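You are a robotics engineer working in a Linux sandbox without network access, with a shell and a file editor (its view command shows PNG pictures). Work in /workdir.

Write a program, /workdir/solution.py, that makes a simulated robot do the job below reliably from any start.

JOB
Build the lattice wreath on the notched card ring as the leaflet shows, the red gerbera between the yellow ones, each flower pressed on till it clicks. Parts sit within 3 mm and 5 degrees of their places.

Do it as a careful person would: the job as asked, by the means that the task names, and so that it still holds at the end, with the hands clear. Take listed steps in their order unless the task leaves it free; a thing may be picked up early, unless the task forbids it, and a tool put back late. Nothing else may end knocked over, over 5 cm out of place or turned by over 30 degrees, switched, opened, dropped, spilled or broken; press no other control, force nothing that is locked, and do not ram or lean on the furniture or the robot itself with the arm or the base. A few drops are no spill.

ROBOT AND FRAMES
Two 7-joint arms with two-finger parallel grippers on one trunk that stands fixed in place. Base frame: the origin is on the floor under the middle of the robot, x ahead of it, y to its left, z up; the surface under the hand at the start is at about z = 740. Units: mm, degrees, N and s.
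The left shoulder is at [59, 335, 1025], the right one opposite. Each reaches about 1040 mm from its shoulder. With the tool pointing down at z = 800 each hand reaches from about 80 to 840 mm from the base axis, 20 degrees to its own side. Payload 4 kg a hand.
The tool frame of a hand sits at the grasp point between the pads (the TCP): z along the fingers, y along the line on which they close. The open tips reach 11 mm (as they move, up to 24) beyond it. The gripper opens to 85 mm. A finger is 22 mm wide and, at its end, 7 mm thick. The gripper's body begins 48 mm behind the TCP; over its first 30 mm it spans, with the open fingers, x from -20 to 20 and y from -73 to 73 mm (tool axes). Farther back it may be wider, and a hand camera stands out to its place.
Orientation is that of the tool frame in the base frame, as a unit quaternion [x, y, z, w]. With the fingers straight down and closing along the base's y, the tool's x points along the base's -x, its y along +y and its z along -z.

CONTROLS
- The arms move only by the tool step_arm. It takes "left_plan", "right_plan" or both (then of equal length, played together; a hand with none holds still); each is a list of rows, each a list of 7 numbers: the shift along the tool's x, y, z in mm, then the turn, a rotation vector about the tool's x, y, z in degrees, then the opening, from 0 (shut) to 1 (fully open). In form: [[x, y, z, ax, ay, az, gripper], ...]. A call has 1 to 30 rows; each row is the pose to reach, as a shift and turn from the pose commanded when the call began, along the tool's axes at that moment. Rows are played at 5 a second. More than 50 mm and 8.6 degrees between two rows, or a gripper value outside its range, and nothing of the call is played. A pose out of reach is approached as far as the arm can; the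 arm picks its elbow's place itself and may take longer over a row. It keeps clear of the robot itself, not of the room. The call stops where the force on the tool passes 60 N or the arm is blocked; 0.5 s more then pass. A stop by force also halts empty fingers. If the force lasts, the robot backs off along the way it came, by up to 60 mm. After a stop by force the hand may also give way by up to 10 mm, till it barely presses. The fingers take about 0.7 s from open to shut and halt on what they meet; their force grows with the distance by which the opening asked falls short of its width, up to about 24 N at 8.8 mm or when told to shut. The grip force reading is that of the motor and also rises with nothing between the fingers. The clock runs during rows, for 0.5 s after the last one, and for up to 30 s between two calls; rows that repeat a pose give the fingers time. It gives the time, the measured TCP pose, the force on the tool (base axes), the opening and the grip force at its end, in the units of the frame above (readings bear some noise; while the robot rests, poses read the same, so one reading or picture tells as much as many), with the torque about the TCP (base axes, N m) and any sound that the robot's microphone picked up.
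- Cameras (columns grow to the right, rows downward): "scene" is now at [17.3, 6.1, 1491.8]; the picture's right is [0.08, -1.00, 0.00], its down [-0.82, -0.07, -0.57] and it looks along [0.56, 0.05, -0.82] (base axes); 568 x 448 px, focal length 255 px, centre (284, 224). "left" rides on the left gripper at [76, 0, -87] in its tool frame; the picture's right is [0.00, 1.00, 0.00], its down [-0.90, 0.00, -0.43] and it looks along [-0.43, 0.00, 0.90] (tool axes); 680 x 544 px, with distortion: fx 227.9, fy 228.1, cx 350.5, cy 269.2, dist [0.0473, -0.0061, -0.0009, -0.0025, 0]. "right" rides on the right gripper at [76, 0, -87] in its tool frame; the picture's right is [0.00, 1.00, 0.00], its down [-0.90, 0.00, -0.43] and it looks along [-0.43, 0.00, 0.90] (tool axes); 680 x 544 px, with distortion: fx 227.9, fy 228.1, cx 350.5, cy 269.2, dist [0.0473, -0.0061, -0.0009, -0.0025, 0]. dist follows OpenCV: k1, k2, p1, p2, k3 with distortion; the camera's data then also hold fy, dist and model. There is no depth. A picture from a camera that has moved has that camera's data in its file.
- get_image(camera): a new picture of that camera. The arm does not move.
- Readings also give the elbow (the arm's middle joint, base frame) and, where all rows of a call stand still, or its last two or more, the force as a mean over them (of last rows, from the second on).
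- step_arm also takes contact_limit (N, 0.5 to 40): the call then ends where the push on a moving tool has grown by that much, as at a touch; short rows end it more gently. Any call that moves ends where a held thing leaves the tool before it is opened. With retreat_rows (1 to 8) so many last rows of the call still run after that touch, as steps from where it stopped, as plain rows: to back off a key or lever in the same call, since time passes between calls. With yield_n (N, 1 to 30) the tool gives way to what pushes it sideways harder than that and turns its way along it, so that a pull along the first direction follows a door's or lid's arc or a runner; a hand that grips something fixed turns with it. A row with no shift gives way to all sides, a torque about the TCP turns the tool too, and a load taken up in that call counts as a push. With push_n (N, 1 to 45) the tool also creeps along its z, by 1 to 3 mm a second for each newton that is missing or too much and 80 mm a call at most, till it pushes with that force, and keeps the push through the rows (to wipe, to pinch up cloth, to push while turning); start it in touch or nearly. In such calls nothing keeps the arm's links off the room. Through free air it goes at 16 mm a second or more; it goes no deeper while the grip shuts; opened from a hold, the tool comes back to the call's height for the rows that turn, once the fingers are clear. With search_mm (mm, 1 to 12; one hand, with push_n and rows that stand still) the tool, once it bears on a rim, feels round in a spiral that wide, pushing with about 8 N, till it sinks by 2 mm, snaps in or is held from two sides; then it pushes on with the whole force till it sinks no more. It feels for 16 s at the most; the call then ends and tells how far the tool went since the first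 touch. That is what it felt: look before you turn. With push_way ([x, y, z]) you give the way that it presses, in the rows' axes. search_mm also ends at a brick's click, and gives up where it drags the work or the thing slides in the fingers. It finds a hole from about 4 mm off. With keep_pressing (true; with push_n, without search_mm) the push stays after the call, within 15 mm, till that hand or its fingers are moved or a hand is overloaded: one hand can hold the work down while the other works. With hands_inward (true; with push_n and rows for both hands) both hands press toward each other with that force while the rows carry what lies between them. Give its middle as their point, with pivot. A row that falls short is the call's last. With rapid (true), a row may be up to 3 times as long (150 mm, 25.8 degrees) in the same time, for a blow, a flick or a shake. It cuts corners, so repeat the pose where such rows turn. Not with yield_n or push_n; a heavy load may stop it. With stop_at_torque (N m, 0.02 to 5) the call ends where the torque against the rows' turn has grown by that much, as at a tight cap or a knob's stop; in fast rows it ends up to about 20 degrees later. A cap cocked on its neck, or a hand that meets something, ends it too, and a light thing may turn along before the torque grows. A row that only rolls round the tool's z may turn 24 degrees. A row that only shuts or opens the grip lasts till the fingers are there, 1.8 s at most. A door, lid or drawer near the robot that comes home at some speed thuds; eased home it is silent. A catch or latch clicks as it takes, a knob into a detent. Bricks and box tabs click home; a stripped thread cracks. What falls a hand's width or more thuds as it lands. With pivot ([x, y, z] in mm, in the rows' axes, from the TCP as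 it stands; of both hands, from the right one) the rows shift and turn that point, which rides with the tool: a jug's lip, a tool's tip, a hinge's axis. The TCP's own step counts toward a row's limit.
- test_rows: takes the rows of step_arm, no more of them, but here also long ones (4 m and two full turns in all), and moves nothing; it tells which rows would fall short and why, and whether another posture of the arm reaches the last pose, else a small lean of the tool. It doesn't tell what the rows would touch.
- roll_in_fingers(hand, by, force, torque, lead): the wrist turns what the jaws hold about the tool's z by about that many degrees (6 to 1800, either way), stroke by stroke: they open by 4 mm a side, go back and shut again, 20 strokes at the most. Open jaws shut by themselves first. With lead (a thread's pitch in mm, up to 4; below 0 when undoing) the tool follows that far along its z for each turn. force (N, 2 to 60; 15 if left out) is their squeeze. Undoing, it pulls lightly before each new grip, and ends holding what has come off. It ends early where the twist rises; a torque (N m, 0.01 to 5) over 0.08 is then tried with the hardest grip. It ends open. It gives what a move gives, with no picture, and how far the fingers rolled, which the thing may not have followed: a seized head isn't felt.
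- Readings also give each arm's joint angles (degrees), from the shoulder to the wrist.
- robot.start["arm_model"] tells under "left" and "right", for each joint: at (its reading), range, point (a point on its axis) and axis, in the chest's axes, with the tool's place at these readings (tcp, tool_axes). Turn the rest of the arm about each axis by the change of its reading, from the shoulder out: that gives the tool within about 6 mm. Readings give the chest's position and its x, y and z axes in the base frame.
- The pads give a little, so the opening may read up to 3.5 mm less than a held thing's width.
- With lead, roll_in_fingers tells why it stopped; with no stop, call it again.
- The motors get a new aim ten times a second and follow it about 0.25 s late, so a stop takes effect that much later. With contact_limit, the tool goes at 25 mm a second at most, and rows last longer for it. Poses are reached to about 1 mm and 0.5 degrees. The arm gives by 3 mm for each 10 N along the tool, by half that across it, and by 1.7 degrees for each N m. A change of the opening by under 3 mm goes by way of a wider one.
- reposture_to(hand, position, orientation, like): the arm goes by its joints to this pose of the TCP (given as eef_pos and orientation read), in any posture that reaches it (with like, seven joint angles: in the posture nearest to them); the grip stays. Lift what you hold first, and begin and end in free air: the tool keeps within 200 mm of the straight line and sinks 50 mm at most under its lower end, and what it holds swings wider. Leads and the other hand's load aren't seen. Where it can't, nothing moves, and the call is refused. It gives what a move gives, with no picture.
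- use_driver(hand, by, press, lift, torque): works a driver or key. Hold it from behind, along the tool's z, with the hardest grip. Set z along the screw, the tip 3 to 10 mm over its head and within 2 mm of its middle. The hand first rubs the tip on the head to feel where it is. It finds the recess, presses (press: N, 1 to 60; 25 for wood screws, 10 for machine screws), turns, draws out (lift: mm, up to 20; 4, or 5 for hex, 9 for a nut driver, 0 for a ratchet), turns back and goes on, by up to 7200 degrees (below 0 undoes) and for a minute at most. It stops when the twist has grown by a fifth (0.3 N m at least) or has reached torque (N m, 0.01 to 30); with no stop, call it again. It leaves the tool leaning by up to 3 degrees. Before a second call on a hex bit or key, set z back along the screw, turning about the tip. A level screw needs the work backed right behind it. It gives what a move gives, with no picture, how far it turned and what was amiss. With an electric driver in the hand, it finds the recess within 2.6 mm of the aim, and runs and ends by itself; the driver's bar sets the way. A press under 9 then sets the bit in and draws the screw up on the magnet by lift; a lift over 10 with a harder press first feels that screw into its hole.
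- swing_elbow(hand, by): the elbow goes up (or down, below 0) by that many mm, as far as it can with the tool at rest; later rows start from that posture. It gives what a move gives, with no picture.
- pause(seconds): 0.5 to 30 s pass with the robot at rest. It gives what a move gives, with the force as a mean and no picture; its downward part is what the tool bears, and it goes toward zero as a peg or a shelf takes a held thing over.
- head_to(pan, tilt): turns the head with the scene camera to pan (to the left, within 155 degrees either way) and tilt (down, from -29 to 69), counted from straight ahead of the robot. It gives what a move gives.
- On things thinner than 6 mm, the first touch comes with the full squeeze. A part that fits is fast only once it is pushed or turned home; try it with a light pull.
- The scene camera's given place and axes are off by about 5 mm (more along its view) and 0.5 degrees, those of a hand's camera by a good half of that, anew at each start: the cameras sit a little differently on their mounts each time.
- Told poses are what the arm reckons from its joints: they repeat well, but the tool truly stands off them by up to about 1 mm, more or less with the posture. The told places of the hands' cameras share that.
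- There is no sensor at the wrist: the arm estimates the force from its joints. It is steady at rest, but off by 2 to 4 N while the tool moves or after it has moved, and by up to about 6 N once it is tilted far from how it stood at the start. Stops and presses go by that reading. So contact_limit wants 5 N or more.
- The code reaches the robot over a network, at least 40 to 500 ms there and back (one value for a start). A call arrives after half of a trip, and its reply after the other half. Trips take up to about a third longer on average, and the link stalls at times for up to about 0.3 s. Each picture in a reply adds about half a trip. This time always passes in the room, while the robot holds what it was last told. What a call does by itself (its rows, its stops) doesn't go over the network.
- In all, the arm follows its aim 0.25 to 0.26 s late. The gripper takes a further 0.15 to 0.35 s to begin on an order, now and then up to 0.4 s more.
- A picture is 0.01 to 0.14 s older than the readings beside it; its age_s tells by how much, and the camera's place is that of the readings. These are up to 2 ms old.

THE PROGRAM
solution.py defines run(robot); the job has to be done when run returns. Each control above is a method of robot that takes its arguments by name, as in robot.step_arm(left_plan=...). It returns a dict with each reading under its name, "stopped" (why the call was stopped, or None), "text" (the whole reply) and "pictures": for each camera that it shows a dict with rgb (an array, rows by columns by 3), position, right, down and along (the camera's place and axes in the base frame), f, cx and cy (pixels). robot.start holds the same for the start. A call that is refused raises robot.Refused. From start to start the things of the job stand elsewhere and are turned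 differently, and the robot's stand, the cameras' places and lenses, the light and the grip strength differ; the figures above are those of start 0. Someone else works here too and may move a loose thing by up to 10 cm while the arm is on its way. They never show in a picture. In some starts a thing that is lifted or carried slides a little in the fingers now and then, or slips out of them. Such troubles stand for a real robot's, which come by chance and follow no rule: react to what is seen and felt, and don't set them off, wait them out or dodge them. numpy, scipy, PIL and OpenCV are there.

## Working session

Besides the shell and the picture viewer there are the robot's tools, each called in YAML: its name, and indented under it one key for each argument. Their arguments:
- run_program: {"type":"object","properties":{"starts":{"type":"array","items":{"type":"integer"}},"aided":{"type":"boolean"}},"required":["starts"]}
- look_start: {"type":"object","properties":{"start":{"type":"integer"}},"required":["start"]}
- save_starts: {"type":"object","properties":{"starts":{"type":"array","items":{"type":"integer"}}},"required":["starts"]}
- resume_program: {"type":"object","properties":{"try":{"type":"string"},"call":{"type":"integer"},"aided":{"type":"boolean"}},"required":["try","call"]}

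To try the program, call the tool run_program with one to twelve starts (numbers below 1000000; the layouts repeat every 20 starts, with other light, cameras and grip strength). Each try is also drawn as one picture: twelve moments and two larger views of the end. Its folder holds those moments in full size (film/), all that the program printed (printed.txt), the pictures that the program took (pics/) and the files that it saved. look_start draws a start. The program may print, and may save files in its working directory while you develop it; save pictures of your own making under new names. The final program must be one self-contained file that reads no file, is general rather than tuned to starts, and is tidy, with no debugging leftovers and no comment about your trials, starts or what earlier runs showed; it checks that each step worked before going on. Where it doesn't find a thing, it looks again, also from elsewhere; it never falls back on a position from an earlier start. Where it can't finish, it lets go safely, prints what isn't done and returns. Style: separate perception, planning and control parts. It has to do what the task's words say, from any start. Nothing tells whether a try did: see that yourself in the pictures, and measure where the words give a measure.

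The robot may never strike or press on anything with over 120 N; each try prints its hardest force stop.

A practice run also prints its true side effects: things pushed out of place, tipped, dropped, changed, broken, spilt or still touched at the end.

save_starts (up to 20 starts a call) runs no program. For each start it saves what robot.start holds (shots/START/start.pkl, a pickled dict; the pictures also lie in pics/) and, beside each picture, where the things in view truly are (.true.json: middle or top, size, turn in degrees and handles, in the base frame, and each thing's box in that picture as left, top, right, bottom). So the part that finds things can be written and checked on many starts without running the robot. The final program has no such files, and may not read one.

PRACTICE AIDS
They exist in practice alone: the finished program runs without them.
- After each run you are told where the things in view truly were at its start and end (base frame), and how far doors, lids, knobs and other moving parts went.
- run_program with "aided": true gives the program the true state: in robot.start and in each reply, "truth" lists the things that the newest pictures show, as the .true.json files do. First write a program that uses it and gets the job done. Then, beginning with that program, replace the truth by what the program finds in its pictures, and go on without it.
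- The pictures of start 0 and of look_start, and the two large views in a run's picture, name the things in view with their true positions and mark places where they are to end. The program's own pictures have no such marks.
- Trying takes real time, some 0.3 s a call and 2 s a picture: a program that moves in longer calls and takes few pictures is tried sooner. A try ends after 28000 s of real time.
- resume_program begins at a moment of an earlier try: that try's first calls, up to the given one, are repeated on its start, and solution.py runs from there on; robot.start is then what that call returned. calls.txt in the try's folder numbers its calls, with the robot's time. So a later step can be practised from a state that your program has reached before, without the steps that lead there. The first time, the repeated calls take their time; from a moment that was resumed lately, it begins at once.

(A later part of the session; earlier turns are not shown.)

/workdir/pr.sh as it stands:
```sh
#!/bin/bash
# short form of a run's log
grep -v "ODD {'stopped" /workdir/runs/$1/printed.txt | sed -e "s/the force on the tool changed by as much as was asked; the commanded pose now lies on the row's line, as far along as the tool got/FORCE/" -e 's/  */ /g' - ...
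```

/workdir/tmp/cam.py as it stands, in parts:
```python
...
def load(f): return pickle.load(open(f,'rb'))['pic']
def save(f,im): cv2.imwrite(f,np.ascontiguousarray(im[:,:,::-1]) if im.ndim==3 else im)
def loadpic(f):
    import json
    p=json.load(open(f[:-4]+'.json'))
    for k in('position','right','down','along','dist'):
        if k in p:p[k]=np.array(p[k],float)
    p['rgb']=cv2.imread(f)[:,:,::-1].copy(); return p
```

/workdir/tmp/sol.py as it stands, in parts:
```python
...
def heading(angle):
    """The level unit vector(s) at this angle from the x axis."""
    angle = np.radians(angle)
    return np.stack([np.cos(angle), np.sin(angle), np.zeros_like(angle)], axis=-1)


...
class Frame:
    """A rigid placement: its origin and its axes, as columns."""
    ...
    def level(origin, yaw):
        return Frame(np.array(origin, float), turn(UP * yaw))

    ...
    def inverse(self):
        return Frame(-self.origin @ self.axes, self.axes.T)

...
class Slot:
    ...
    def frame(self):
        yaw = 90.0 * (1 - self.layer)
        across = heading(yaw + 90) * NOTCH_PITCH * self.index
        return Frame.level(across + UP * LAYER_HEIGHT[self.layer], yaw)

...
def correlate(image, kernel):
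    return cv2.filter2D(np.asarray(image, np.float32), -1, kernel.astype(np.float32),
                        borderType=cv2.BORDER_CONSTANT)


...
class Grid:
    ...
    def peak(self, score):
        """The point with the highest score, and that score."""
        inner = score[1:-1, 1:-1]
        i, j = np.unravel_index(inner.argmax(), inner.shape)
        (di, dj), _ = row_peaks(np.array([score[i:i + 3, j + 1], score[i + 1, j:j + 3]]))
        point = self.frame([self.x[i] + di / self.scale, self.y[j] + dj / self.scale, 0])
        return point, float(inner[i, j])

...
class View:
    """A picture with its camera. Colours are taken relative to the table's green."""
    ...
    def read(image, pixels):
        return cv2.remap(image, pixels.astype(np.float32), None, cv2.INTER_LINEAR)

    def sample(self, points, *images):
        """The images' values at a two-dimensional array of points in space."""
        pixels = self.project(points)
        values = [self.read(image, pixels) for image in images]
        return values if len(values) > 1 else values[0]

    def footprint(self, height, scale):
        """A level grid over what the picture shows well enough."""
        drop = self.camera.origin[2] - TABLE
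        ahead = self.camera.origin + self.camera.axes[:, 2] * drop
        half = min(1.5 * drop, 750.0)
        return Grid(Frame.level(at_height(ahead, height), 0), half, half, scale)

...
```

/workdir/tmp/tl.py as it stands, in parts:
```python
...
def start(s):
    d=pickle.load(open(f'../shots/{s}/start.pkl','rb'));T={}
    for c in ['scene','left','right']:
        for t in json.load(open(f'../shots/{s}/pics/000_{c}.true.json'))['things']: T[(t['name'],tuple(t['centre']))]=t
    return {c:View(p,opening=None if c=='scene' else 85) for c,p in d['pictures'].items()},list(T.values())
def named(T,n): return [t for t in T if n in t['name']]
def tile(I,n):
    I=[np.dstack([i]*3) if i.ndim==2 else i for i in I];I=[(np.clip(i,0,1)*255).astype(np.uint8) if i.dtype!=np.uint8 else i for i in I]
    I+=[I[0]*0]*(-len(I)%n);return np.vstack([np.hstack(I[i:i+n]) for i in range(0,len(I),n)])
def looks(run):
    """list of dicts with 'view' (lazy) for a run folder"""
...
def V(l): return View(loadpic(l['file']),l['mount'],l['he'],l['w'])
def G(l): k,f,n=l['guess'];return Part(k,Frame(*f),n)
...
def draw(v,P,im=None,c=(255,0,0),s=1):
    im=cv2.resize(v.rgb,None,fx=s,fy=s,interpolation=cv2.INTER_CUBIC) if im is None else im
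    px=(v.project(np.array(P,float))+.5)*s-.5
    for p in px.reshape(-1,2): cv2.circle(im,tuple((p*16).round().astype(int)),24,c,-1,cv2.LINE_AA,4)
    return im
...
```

```bash
cd /workdir; for s in 1 2 5 6 8; do echo $s forced $(grep -c "FORCED" runs/011_start$s/printed.txt) slipped $(grep -c "slipped" runs/011_start$s/printed.txt); done; ./pr.sh 011_start1 | grep -v swing | tail -32
```

```text
1 forced 2 slipped 2
2 forced 6 slipped 6
5 forced 1 slipped 1
6 forced 4 slipped 4
8 forced 5 slipped 6
 #181 seen left long [344.67 21.01 762.01] yaw 2.0 tilt 3.0 L 258.6 true-est [ 2.33 1.99 -1.01] yaw 2.0 tilt 3
 #185 picked long in hand [-55.71 -0. 22.3 ] w 6.7 off aim [0.01 0.09 0.16] yaw -177.8 tilt 3.0 tw 56 q7 94.9 true-est [ 2.44 0.64 -1.21] yaw 2.0 tilt 3
 #189 lower long in hand [-58.44 0. 22.46] w 6.7 off aim [ 0.08 -0.24 0.4 ] yaw 0.0 tilt 0.2 tw 215 q7 -22.8 true-est [-0.16 0.94 -1.15] yaw -180.0 tilt 0
 #190 release long in hand [-58.44 0. 22.46] w 6.7 off aim [0.61 0.56 0.02] yaw 0.0 tilt 0.2 tw 215 q7 -22.3 true-est [ 0.34 1.04 -0.85] yaw -180.0 tilt 1
#194 t=361.9 done a long stick; ring [446.24 -19.66] 0.06 true-est [-0.24 1.66 0. ] yaw -90.0 tilt 0
 #199 seen right short [ 702.04 -292.53 745.22] yaw 24.5 tilt 0.0 L 224.7 true-est [-0.04 0.53 -2.22] yaw -155.0 tilt 0
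 #203 picked short in hand [-56.29 0. 19.48] w 6.7 off aim [0.25 0.18 0.65] yaw 24.5 tilt 0.1 tw 161 q7 15.9 true-est [81.75 37.31 -0.78] yaw -156.0 tilt 0
Trouble with a short stick: its end doesn't show
 #206 lower short in hand [-56.29 0. 19.48] w 6.7 off aim [0.49 0.03 0. ] yaw 24.5 tilt 0.2 tw 161 q7 16.0 true-est [81.54 37.55 -1.91] yaw -156.0 tilt 0
 #207 release short in hand [-56.29 0. 19.48] w 6.7 off aim [ 0.12 -0.13 -0.03] yaw 24.5 tilt 0.0 tw 161 q7 15.9 true-est [82.09 36.72 -1.39] yaw -156.0 tilt 0
Trouble with a short stick: it isn't where it was seen
Trouble with a short stick: it isn't where it was seen
Trouble with a short stick: it isn't where it was seen
 #233 seen right short [ 624.35 -503.21 744.61] yaw -2.1 tilt 0.1 L 224.4 true-est [-1.35 0.21 -1.61] yaw 178.0 tilt 0
 #237 picked short in hand [-20.25 -0. 19.7 ] w 6.7 off aim [ 0.06 -0.32 -0.51] yaw -2.3 tilt 0.4 tw 166 q7 12.9 true-est [-1.09 0.45 -1.27] yaw 178.0 tilt 0
 #240 lower short in hand [-20.92 0. 19.7 ] w 6.7 off aim [-0.19 0.09 -0.3 ] yaw -0.1 tilt 0.1 tw 210 q7 -32.0 true-est [-0.41 -0. -1.04] yaw 180.0 tilt 0
 #241 release short in hand [-20.92 0. 19.7 ] w 6.7 off aim [0.57 0.19 0.53] yaw -0.1 tilt 0.1 tw 210 q7 -32.0 true-est [-0.21 -0.1 -1.24] yaw 180.0 tilt 0
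#245 t=460.4 done a short stick; ring [446.38 -18.54] 0.03 true-est [-0.38 0.54 0. ] yaw -90.0 tilt 0
Trouble with a short stick: it isn't where it was seen
Trouble with a short stick: it isn't where it was seen
Trouble with a short stick: it isn't where it was seen
Trouble with a short stick: it isn't where it was seen
Trouble with a short stick: none is to be seen
Trouble with a short stick: it isn't where it was seen
Trouble with a short stick: it isn't where it was seen
Trouble with a short stick: it isn't where it was seen
Trouble with a short stick: it isn't where it was seen
Trouble with a short stick: none is to be seen
Trouble with a short stick: it isn't where it was seen
Trouble with a short stick: it isn't where it was seen
Stopped, as a short stick failed 12 times. Not in place are sticks: 1, plait: 1, ferns: 4, flowers: 5.
 
```

```bash
cd /workdir; ./pr.sh 011_start6 | grep -v swing | tail -22;  ./pr.sh 011_start8 | grep -v swing | tail -28
```

```text
 #242 seen right short [ 406.04 -538.78 744.89] yaw 11.4 tilt 0.2 L 224.9 true-est [-1.04 0.78 -1.89] yaw 11.0 tilt 0
 #246 picked short in hand [-20.32 -0. 19.61] w 6.7 off aim [0.37 0.3 0.79] yaw 11.7 tilt 0.4 tw 140 q7 72.0 true-est [-0.32 -0.26 -1.99] yaw 12.0 tilt 0
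 #250 lower short in hand [-20.89 0. 19.61] w 6.7 off aim [-0.03 0.02 0.12] yaw 179.4 tilt 0.1 tw 52 q7 122.7 true-est [-0.55 -0.43 -1.73] yaw 179.0 tilt 0
 #251 release short in hand [-20.89 0. 19.61] w 6.7 off aim [0.75 0.33 0.13] yaw 179.3 tilt 0.2 tw 52 q7 122.1 true-est [-0.39 0.31 -0.88] yaw 179.0 tilt 0
#255 t=401.6 done a short stick; ring [400.21 -3.59] -0.62 true-est [-1.21 -0.41 0. ] yaw -91.0 tilt 0
 #266 picked plait in hand [ 0.41 129.73 25.17] w 34.6 off aim [-0.38 0.16 -0.11] yaw 0.3 tilt 0.1 tw 166 q7 25.1 true-est [-0.95 -0.56 0.14] yaw -90.0 tilt 0
 #274 lower plait in hand [ -1.43 129.73 25.45] w 34.6 off aim [-0.32 -0.44 -0.34] yaw -0.7 tilt 0.4 tw 220 q7 -31.1 true-est [ 0.03 -0.23 0.14] yaw -91.0 tilt 0
 #275 release plait in hand [ -1.43 129.73 25.45] w 34.6 off aim [ 0.09 0.18 -0.29] yaw -0.7 tilt 0.2 tw 220 q7 -29.2 true-est [ 0.36 0.28 -0.32] yaw -91.0 tilt 0
Trouble with the plait: it doesn't lie on the ring
Trouble with the plait: its eyelets don't show
Trouble with the plait: its eyelets don't show
Trouble with the plait: its eyelets don't show
Trouble with the plait: its eyelets don't show
Trouble with the plait: it isn't where it was seen
Trouble with the plait: its eyelets don't show
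Trouble with the plait: its eyelets don't show
Trouble with the plait: its eyelets don't show
Trouble with the plait: its eyelets don't show
Trouble with the plait: its eyelets don't show
Trouble with the plait: its eyelets don't show
Stopped, as the plait failed 12 times. Not in place are plait: 1, ferns: 4, flowers: 5.
 
Trouble with a short stick: it slipped out of the fingers
 #302 seen left stick [476.38 36.26 763.54] yaw -21.8 tilt 0.5 L 245.6 true-est [ 9.62 -3.26 -0.54] yaw 158.0 tilt 0
 #306 picked short in hand [-20.33 -0. 19.6 ] w 6.9 off aim [-0.45 -0.01 0.71] yaw -21.7 tilt 0.5 tw 193 q7 -14.5 true-est [10.46 -3.26 -1.14] yaw 158.0 tilt 0
 #307 FORCED DROP of short at [377.65 157.36 836.98]
Trouble with a short stick: it slipped out of the fingers
 #314 seen left short [370.61 159.37 763.11] yaw 3.3 tilt 3.4 L 214.9 true-est [-5.61 -0.37 -3.11] yaw -176.0 tilt 3
 #318 picked short in hand [-31.49 0. 17.59] w 6.9 off aim [0.17 0.06 0.47] yaw 3.2 tilt 3.4 tw 210 q7 -34.4 true-est [-5.19 0.39 -2.51] yaw -177.0 tilt 3
 #321 lower short in hand [-36.64 0. 17.31] w 6.9 off aim [-0.17 -0.01 -0.48] yaw 2.6 tilt 0.2 tw 206 q7 -32.5 true-est [ 0.45 0.43 -3. ] yaw -177.0 tilt 1
 #322 release short in hand [-36.64 0. 17.31] w 6.9 off aim [ 0.15 -0.28 1.56] yaw 2.5 tilt 0.2 tw 206 q7 -32.7 true-est [ 0.06 0.66 -2.4 ] yaw -177.0 tilt 1
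#326 t=502.9 done a short stick; ring [426.29 84.05] 2.67 true-est [ 0.71 -0.05 0. ] yaw -88.0 tilt 0
 #328 ODD {'left hand out of reach, approached as far as the arm can': 'row 1'}
Trouble with the plait: it slipped out of the fingers
 #339 stopped in row 2 (left hand): the held thing left the tool; the commanded pose is now the measured one None [([351.9, 547.5, 803.7], 0.0)]
Trouble with the plait: stopped in row 2 (left hand): the held thing left the tool; the commanded pose is now the measured one
 #350 picked plait in hand [ 1.1 130.13 25.12] w 33.3 off aim [-0.19 0.37 -0.32] yaw -4.3 tilt 0.1 tw 185 q7 -14.0 true-est [ 0.36 0.52 -0.08] yaw -94.0 tilt 0
 #353 FORCED DROP of plait at [331.42 204.92 840. ]
Trouble with the plait: it slipped out of the fingers
Trouble with the plait: its eyelets don't show
Trouble with the plait: its eyelets don't show
Trouble with the plait: its eyelets don't show
Trouble with the plait: its eyelets don't show
Trouble with the plait: its eyelets don't show
Trouble with the plait: its eyelets don't show
Trouble with the plait: its eyelets don't show
Trouble with the plait: its eyelets don't show
Trouble with the plait: its eyelets don't show
Stopped, as the plait failed 12 times. Not in place are plait: 1, ferns: 4, flowers: 5.
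 
```

```bash
cd /workdir; sed -n 326,356p runs/011_start8/calls.txt; ls runs/011_start8/pics | tail -60 | grep png | tr '\n' ' '; cd tmp; export OMP_NUM_THREADS=1; python3 - <<'E'
from tl import *
L=looks('011_start8')
I=[]
for n,l in L.items():
    if 326<n<362:
        print(n,l['where'],l['file'],[ (t['centre'],t['yaw'],t['tilt']) for t in named(l['truth'],'plait')])
        I.append(V(l).rgb)
save('o.png',tile(I[:9],3))
E
```

```text
326 503.0 s get_image
327 506.6 s step_arm
328 508.4 s swing_elbow
329 509.5 s head_to
330 509.6 s get_image
331 511.1 s step_arm
332 511.2 s get_image
333 515.9 s step_arm
334 516.0 s get_image
335 518.0 s step_arm
336 519.6 s step_arm
337 521.1 s step_arm
338 522.5 s step_arm
339 523.5 s step_arm
340 528.1 s step_arm
341 529.3 s head_to
342 529.4 s get_image
343 530.8 s step_arm
344 530.9 s get_image
345 535.6 s step_arm
346 535.7 s get_image
347 537.6 s step_arm
348 539.2 s step_arm
349 540.4 s step_arm
350 541.8 s step_arm
351 545.2 s step_arm
352 545.3 s get_image
353 548.9 s step_arm
354 550.3 s step_arm
355 555.2 s step_arm
356 558.5 s step_arm
388_left.png 390_left.png 396_right.png 403_scene.png 405_left.png 407_left.png 410_scene.png 412_left.png 414_left.png 417_scene.png 419_left.png 421_left.png 424_scene.png 426_left.png 428_left.png 431_scene.png 433_left.png 435_left.png 438_scene.png 440_left.png 442_left.png 445_scene.png 447_left.png 449_left.png 452_scene.png 454_left.png 456_left.png 459_scene.png 461_left.png 463_left.png 332 ['<module>', 'lay_plait', 'fetch_plait'] ../runs/011_start8/pics/376_left.png [([436.0, 448.0, 747.0], -94.0, 0)]
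334 ['<module>', 'lay_plait', 'fetch_plait'] ../runs/011_start8/pics/378_left.png [([436.0, 448.0, 747.0], -94.0, 0)]
344 ['<module>', 'lay_plait', 'fetch_plait'] ../runs/011_start8/pics/388_left.png [([436.0, 448.0, 747.0], -94.0, 0)]
346 ['<module>', 'lay_plait', 'fetch_plait'] ../runs/011_start8/pics/390_left.png [([436.0, 448.0, 747.0], -94.0, 0)]
352 ['<module>', 'lay_plait', 'watch_ring'] ../runs/011_start8/pics/396_right.png [([435.0, 449.0, 772.0], -94.0, 0)]
360 ['find_hoop', 'views', 'overviews'] ../runs/011_start8/pics/405_left.png [([428.0, 136.0, 791.0], -86.0, 18)]
```

View /workdir/tmp/o.png

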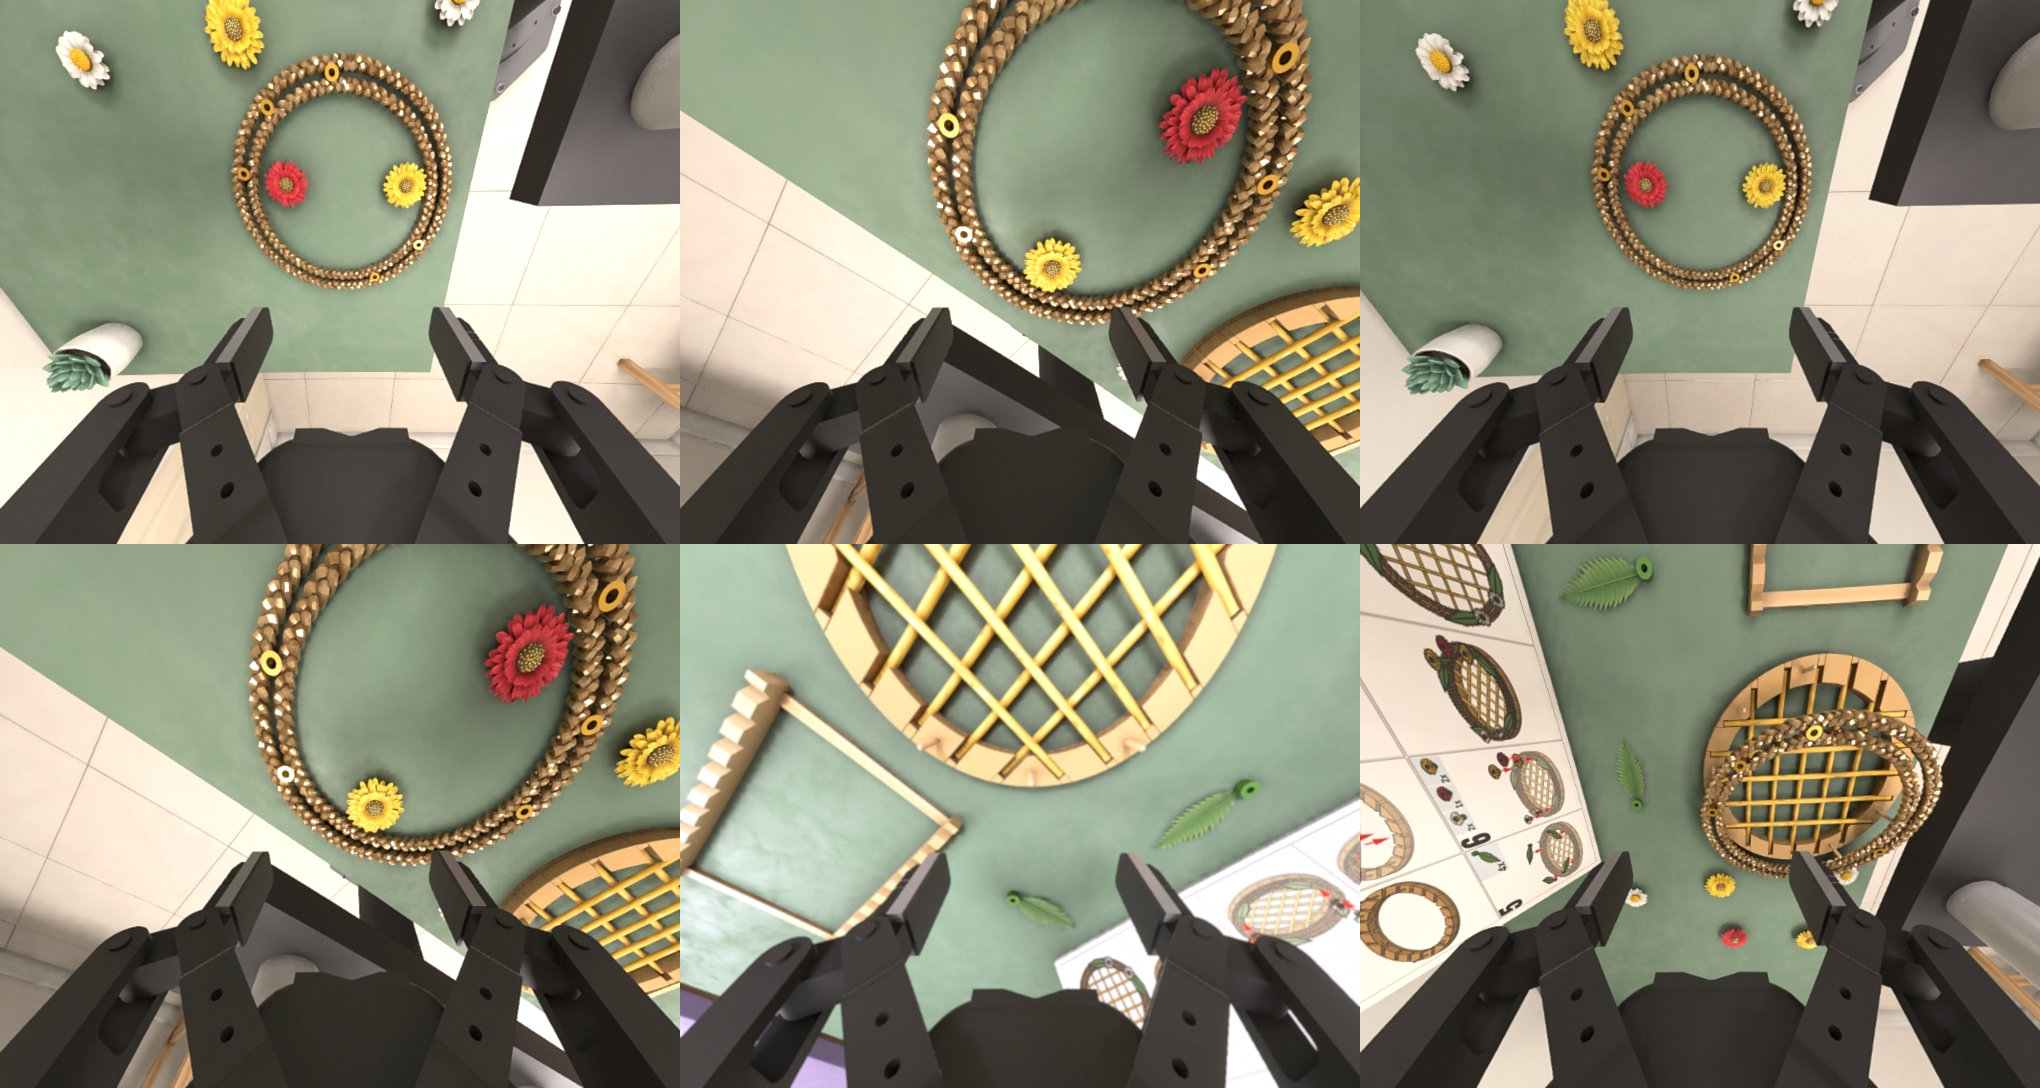

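```bash
cd /workdir/tmp; export OMP_NUM_THREADS=1; python3 - <<'E'
from tl import *
L=looks('011_start1')
I=[]
for n,l in L.items():
    if 196<n<232:
        print(n,l['where'][-2:],l['guess'] and (G(l).kind,G(l).place,round(G(l).frame.yaw),round(G(l).length)))
        I.append(V(l).rgb)
save('o.png',tile(I[1:7],3))
E
```

```text
197 ['fetch_stick', 'inspect'] ('short', array([ 698.51, -291.97,  750.  ]), 25, 222)
199 ['fetch_stick', 'inspect'] ('short', array([ 698.51, -291.97,  750.  ]), 25, 222)
205 ['measure_held_stick', 'watch_ring'] ('short', array([ 698.51, -291.97,  750.  ]), 25, 222)
211 ['candidates', 'overviews'] ('short', array([ 698.51, -291.97,  750.  ]), 25, 222)
213 ['fetch_stick', 'inspect'] ('short', array([ 782.38, -256.23,  750.  ]), 24, 222)
215 ['fetch_stick', 'inspect'] ('short', array([ 782.38, -256.23,  750.  ]), 24, 222)
217 ['candidates', 'overviews'] ('short', array([ 782.38, -256.23,  750.  ]), 24, 222)
219 ['fetch_stick', 'inspect'] ('short', array([ 783.03, -255.62,  750.  ]), 24, 222)
221 ['fetch_stick', 'inspect'] ('short', array([ 783.03, -255.62,  750.  ]), 24, 222)
223 ['candidates', 'overviews'] ('short', array([ 783.03, -255.62,  750.  ]), 24, 222)
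225 ['fetch_stick', 'inspect'] ('short', array([ 782.99, -255.53,  750.  ]), 24, 222)
227 ['fetch_stick', 'inspect'] ('short', array([ 782.99, -255.53,  750.  ]), 24, 222)
229 ['candidates', 'overviews'] ('short', array([ 782.99, -255.53,  750.  ]), 24, 222)
231 ['fetch_stick', 'inspect'] ('stick', array([ 646.94, -500.52,  750.  ]), -3, 177)
```

View /workdir/tmp/o.png

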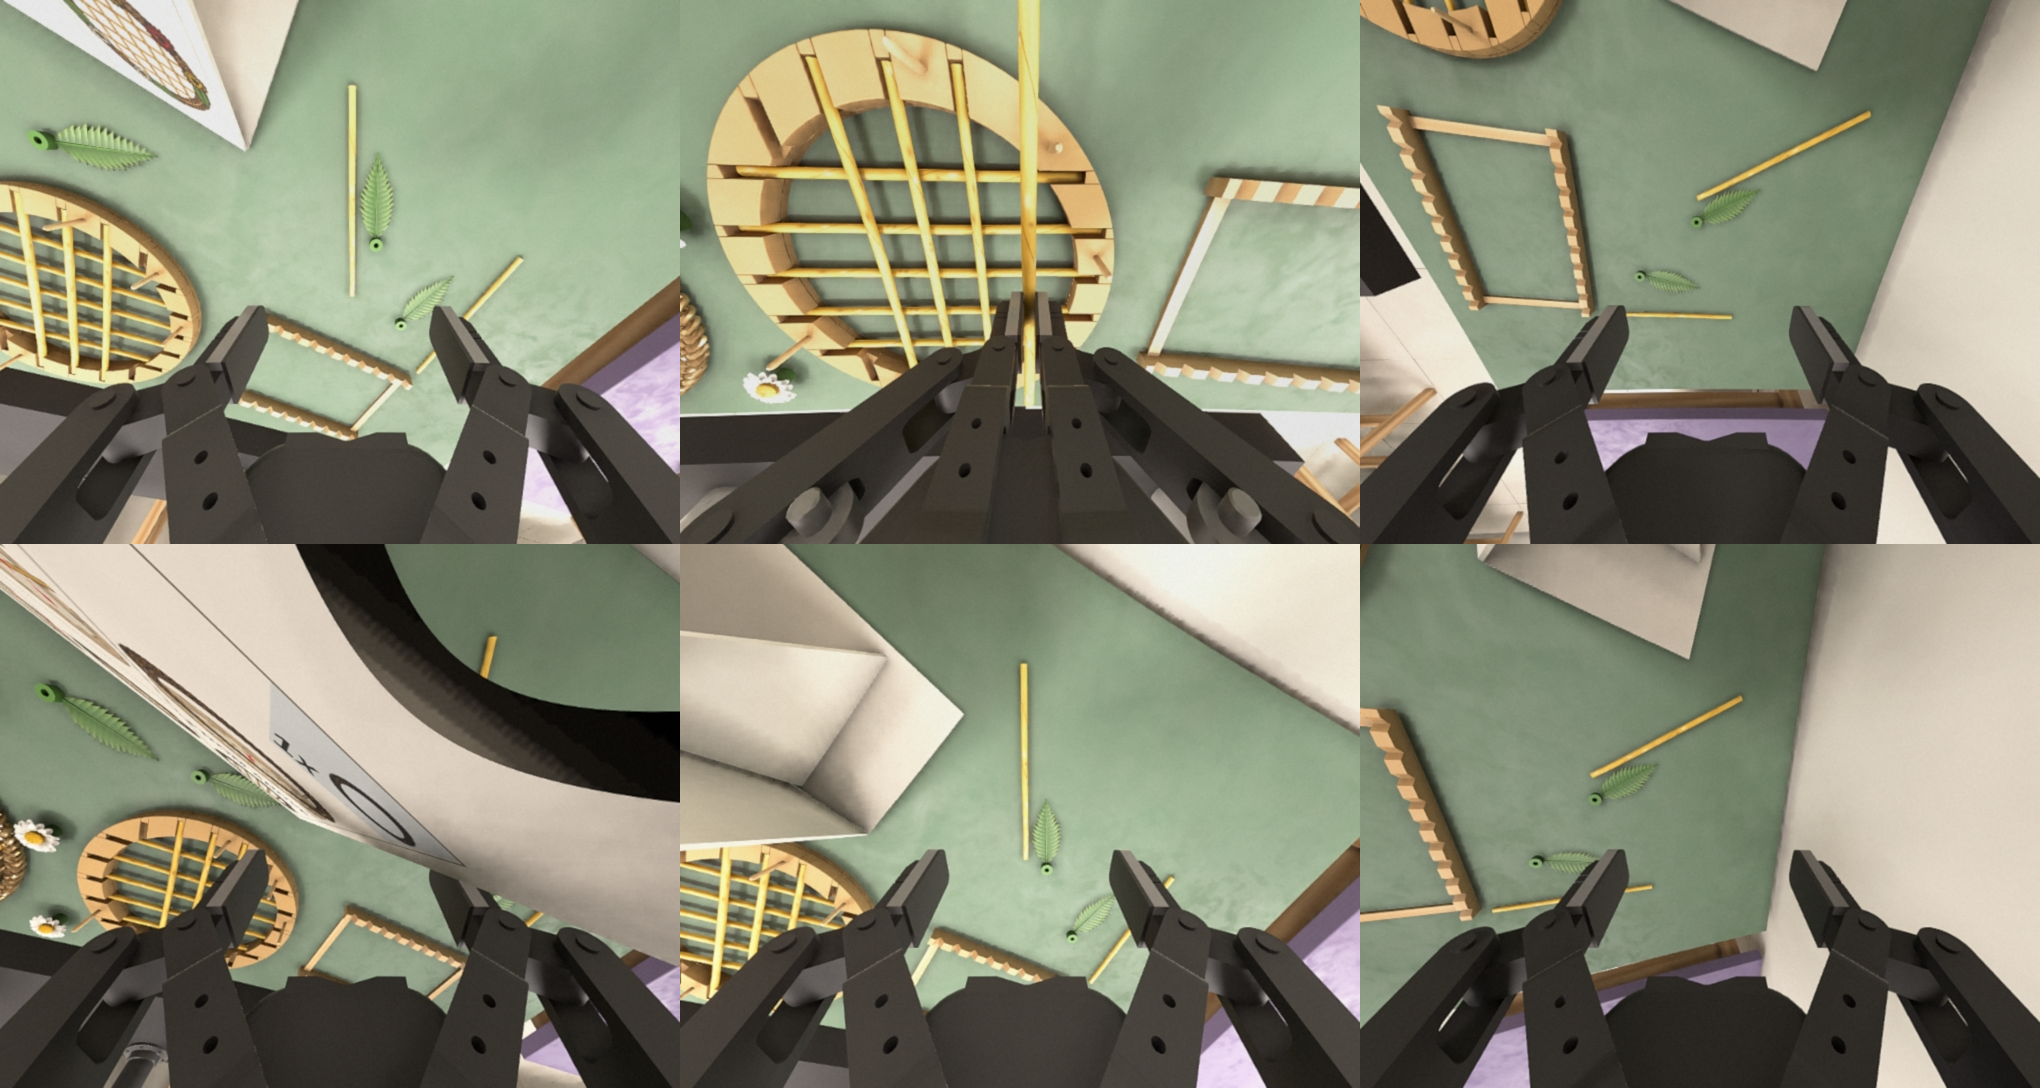

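```bash
cd /workdir/tmp; export OMP_NUM_THREADS=1; python3 - <<'E'
from tl import *
I=[]
for s in range(20):
    v,T=start(s)
    r=named(T,'ring')[0]
    print(s,r['centre'],r['yaw'],[(t['name'][:8],t['centre'],t['size'],t['yaw'],t['tilt']) for t in T if not any(k in t['name'] for k in ('stick','fern','ring','plait','gerb','dais')) or 'rack' in t['name']])
    if s in (1,2,8,12,18,19): I.append(v['scene'].rgb)
save('o.png',tile(I,3))
E
```

```text
0 [397.0, 50.0, 766.0] -90.0 []
1 [447.0, -18.0, 766.0] -90.0 []
2 [497.0, 100.0, 766.0] -90.0 []
3 [486.0, -2.0, 766.0] -89.0 []
4 [379.0, -57.0, 766.0] -88.0 []
5 [434.0, 18.0, 766.0] -92.0 []
6 [397.0, 0.0, 766.0] -90.0 []
7 [397.0, -50.0, 766.0] -90.0 []
8 [427.0, 84.0, 766.0] -89.0 []
9 [383.0, 35.0, 766.0] -86.0 []
10 [442.0, 7.0, 766.0] -91.0 []
11 [397.0, 0.0, 766.0] -90.0 []
12 [537.0, 44.0, 766.0] -89.0 []
13 [485.0, 142.0, 766.0] -90.0 []
14 [382.0, 146.0, 766.0] -89.0 []
15 [497.0, 50.0, 766.0] -90.0 []
16 [447.0, 50.0, 766.0] -90.0 []
17 [497.0, 50.0, 766.0] -90.0 []
18 [497.0, 0.0, 766.0] -90.0 []
19 [447.0, -50.0, 766.0] -90.0 []
```

View /workdir/tmp/o.png

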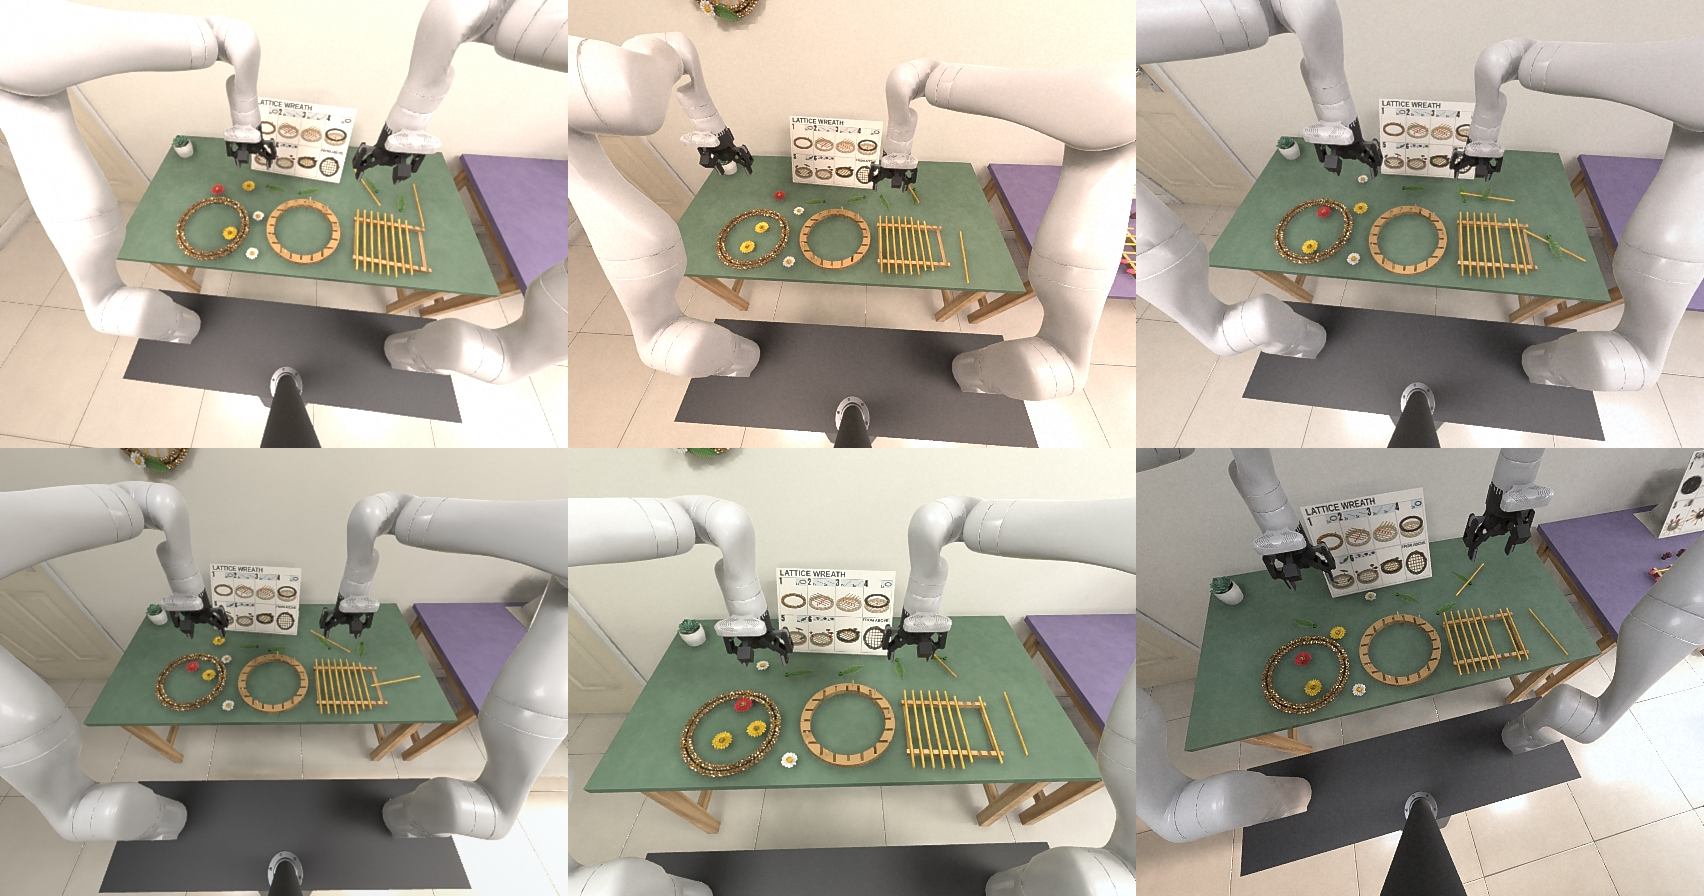

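```bash
cd /workdir/tmp; export OMP_NUM_THREADS=1; cat > t13.py <<'E'
from tl import *
LEAFLET_WIDTH=420.
def find_leaflet(view):
    grid = view.footprint(0, 0.2)
    bare = view.sample(grid.points, view.bare)
    x, y = np.mgrid[-55:56, -55:56] / grid.scale
    best=[]
    for yaw in np.arange(-30,31,2.0):
        c,s,_=heading(yaw); u,w=x*c+y*s,np.abs(y*c-x*s)-LEAFLET_WIDTH/2
        def mean(m): return correlate(bare,m/m.sum())
        score=(mean((np.abs(u+15)<15)&(w<0))+mean((np.abs(u-15)<15)&(np.abs(w-20)<20)))/2-(mean((np.abs(u-25)<25)&(w<0))+mean((np.abs(u-25)<25)&(np.abs(w+20)<20)))/2
        p,sc=grid.peak(score);best.append((sc,yaw,p))
    return max(best,key=lambda b:b[0]),bare
I=[]
for d in sorted(glob.glob('../runs/0[01][901]_start*')):
    F=sorted(f for f in glob.glob(d+'/pics/*_scene.png') if '/000' not in f)
    if not F: continue
    v=View(loadpic(F[0]));t=time.time();(sc,yaw,p),b=find_leaflet(v);print(d,sc,yaw,p,time.time()-t)
    f=Frame.level(p,yaw);a=np.radians(35)
    P=[f([h*np.sin(a),y,h*np.cos(a)]) for h in (0,297) for y in np.linspace(-210,210,5)]
    I.append(draw(v,P,s=2)[100:500,300:900])
save('o.png',tile(I[:12],3))
E
python3 t13.py
```

```text
../runs/009_start0 0.9323428869247437 0.0 [720.58 128.35 740.  ] 0.7610564231872559
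../runs/009_start19 0.8460450172424316 0.0 [763.91 -41.05 740.  ] 0.7242236137390137
../runs/010_start0 0.9230146408081055 0.0 [720.49 128.81 740.  ] 0.7165284156799316
../runs/010_start12 0.8959993124008179 -6.0 [837.69 151.42 740.  ] 0.7148723602294922
../runs/010_start14 0.9175209999084473 0.0 [721.88 108.79 740.  ] 0.712679386138916
../runs/010_start2 0.8936367630958557 0.0 [799.98 144.7  740.  ] 0.7155823707580566
../runs/010_start3 0.8965263366699219 -4.0 [779.03  67.21 740.  ] 0.7265071868896484
../runs/010_start5 0.8850060105323792 -4.0 [723.04  41.35 740.  ] 0.7305698394775391
../runs/010_start8 0.9679694175720215 0.0 [741.12  40.11 740.  ] 0.7113826274871826
../runs/010_start9 0.9416004419326782 0.0 [711.49  72.84 740.  ] 0.7115161418914795
../runs/011_start1 0.8895255923271179 -6.0 [737.95  41.78 740.  ] 0.7117128372192383
../runs/011_start2 0.9018063545227051 0.0 [799.94 142.91 740.  ] 0.7091362476348877
../runs/011_start5 0.8777590394020081 -4.0 [723.25  42.52 740.  ] 0.7107164859771729
../runs/011_start6 0.9081935286521912 0.0 [656.14  -9.01 740.  ] 0.7153558731079102
../runs/011_start8 0.9689832925796509 0.0 [740.96  41.2  740.  ] 0.7227258682250977
```

View /workdir/tmp/o.png

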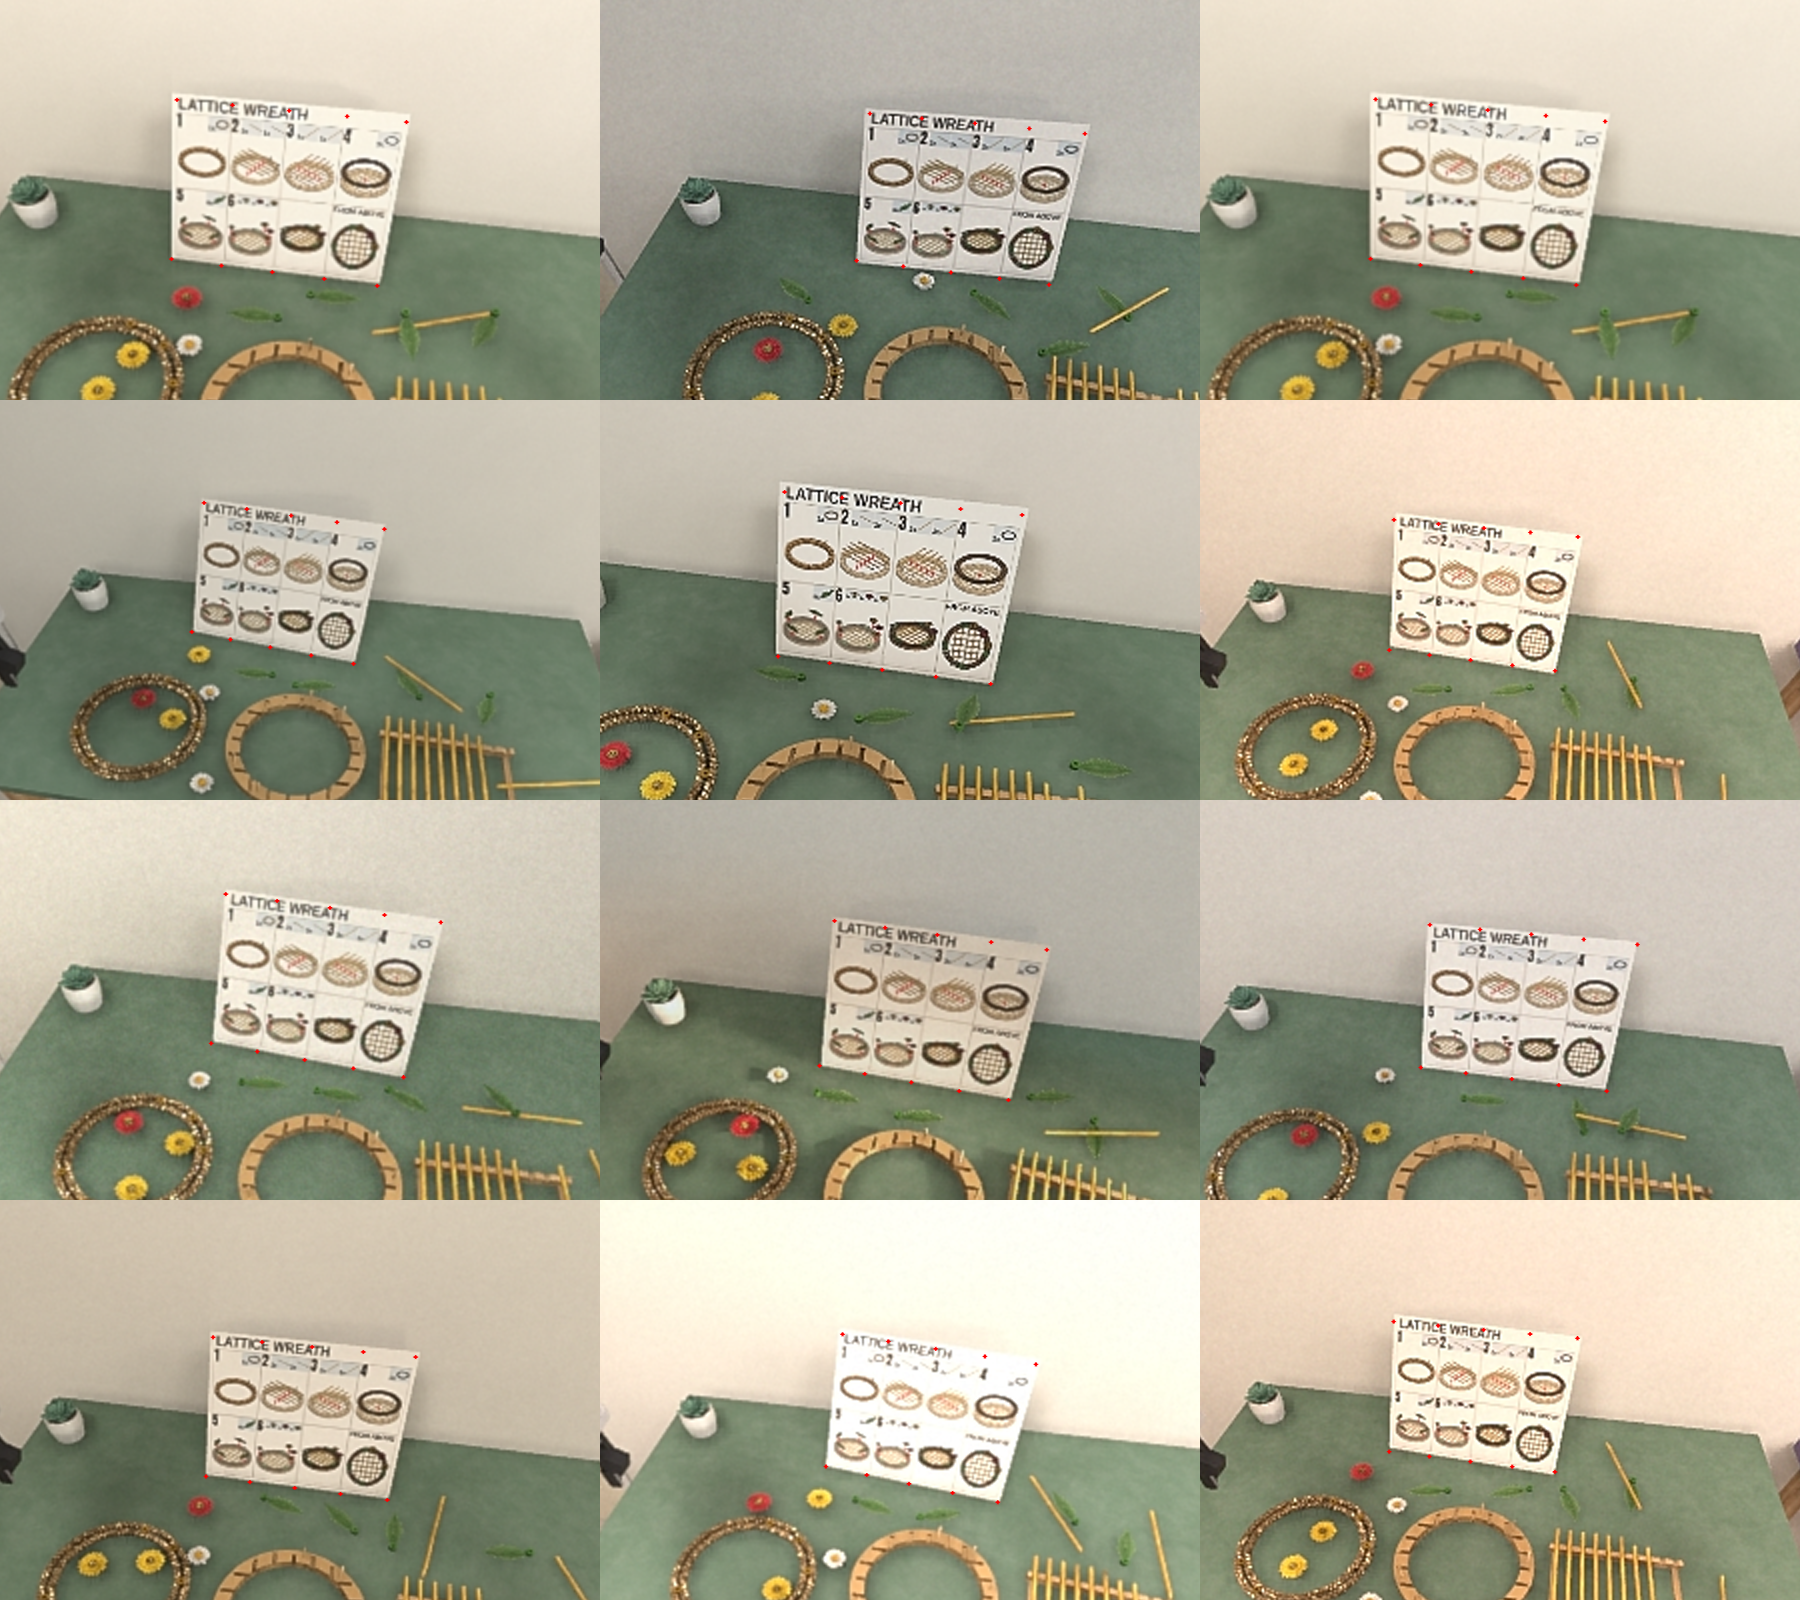

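```bash
cd /workdir/tmp; export OMP_NUM_THREADS=1; cat > t14.py <<'E'
exec(open('t13.py').read().split('I=[]')[0])
HAND=np.array([[x,y,z] for x,ys,z in [(12,52,12),(-12,52,12),(20,73,-48),(-20,73,-48),(98,22,-80),(45,45,-130),(-45,45,-130)] for y in (-ys,0,ys)],float)
def clear(f,P):
    x,y,z=f.inverse()(P).T;a=np.radians(35)
    return np.max([z*np.sin(a)-x*np.cos(a),np.abs(y)-210,z-250],axis=0)
for d in sorted(glob.glob('../runs/0[01][901]_start*')):
    F=sorted(f for f in glob.glob(d+'/pics/*_scene.png') if '/000' not in f)
    if not F or not os.path.exists(d+'/log.pkl'): continue
    (sc,yaw,p),b=find_leaflet(View(loadpic(F[0])));f=Frame.level(p,yaw)
    L=pickle.load(open(d+'/log.pkl','rb'))
    R=sorted((round(clear(f,Frame(*l['aim'])(HAND)).min()),int(clear(f,Frame(*l['aim'])(HAND)).argmin())//3,l['n'],l['where'][-1]) for l in L)
    print(d,R[:3])
    if '011_start1' in d:
        l=[l for l in L if l['n']==213][0];print(l['aim'],l['told'],clear(f,[l['told']]))
E
python3 t14.py
```

```text
../runs/009_start0 [(41, 0, 291, 'inspect'), (64, 1, 93, 'inspect'), (69, 1, 91, 'inspect')]
../runs/009_start19 [(32, 1, 285, 'inspect'), (74, 0, 397, 'inspect'), (86, 1, 283, 'inspect')]
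../runs/010_start0 [(8, 0, 302, 'pick_up'), (47, 0, 298, 'inspect'), (57, 0, 373, 'pick_up')]
../runs/010_start12 [(32, 0, 461, 'pick_up'), (38, 1, 301, 'pick_up'), (52, 0, 283, 'pick_up')]
../runs/010_start14 [(-22, 1, 442, 'pick_up'), (-4, 0, 560, 'inspect'), (2, 1, 410, 'inspect')]
../runs/010_start2 [(22, 1, 259, 'pick_up'), (31, 1, 273, 'inspect'), (34, 1, 309, 'inspect')]
../runs/010_start3 [(-6, 1, 270, 'pick_up'), (17, 1, 266, 'inspect'), (25, 1, 308, 'pick_up')]
../runs/010_start5 [(176, 1, 103, 'watch_ring'), (176, 2, 187, 'inspect'), (177, 2, 197, 'overviews')]
../runs/010_start8 [(128, 0, 130, 'inspect'), (128, 0, 285, 'inspect'), (128, 0, 297, 'inspect')]
../runs/010_start9 [(17, 1, 288, 'pick_up'), (24, 1, 274, 'inspect'), (42, 1, 284, 'inspect')]
../runs/011_start1 [(47, 4, 215, 'inspect'), (47, 4, 221, 'inspect'), (47, 4, 227, 'inspect')]
(array([ 712.75, -142.38,  924.98]), array([[ 0.91,  0.41,  0.02],
       [ 0.41, -0.91,  0.  ],
       [ 0.02,  0.  , -1.  ]])) [ 780.4 -111.3 1013.4] [109.13]
../runs/011_start2 [(114, 0, 258, 'inspect'), (122, 0, 260, 'inspect'), (189, 1, 109, 'watch_ring')]
../runs/011_start5 [(154, 2, 190, 'inspect'), (175, 1, 96, 'watch_ring'), (183, 1, 216, 'watch_ring')]
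../runs/011_start6 [(128, 0, 198, 'inspect'), (151, 0, 97, 'watch_ring'), (156, 1, 268, 'watch_ring')]
../runs/011_start8 [(126, 0, 248, 'inspect'), (128, 0, 229, 'inspect'), (134, 4, 235, 'inspect')]
```

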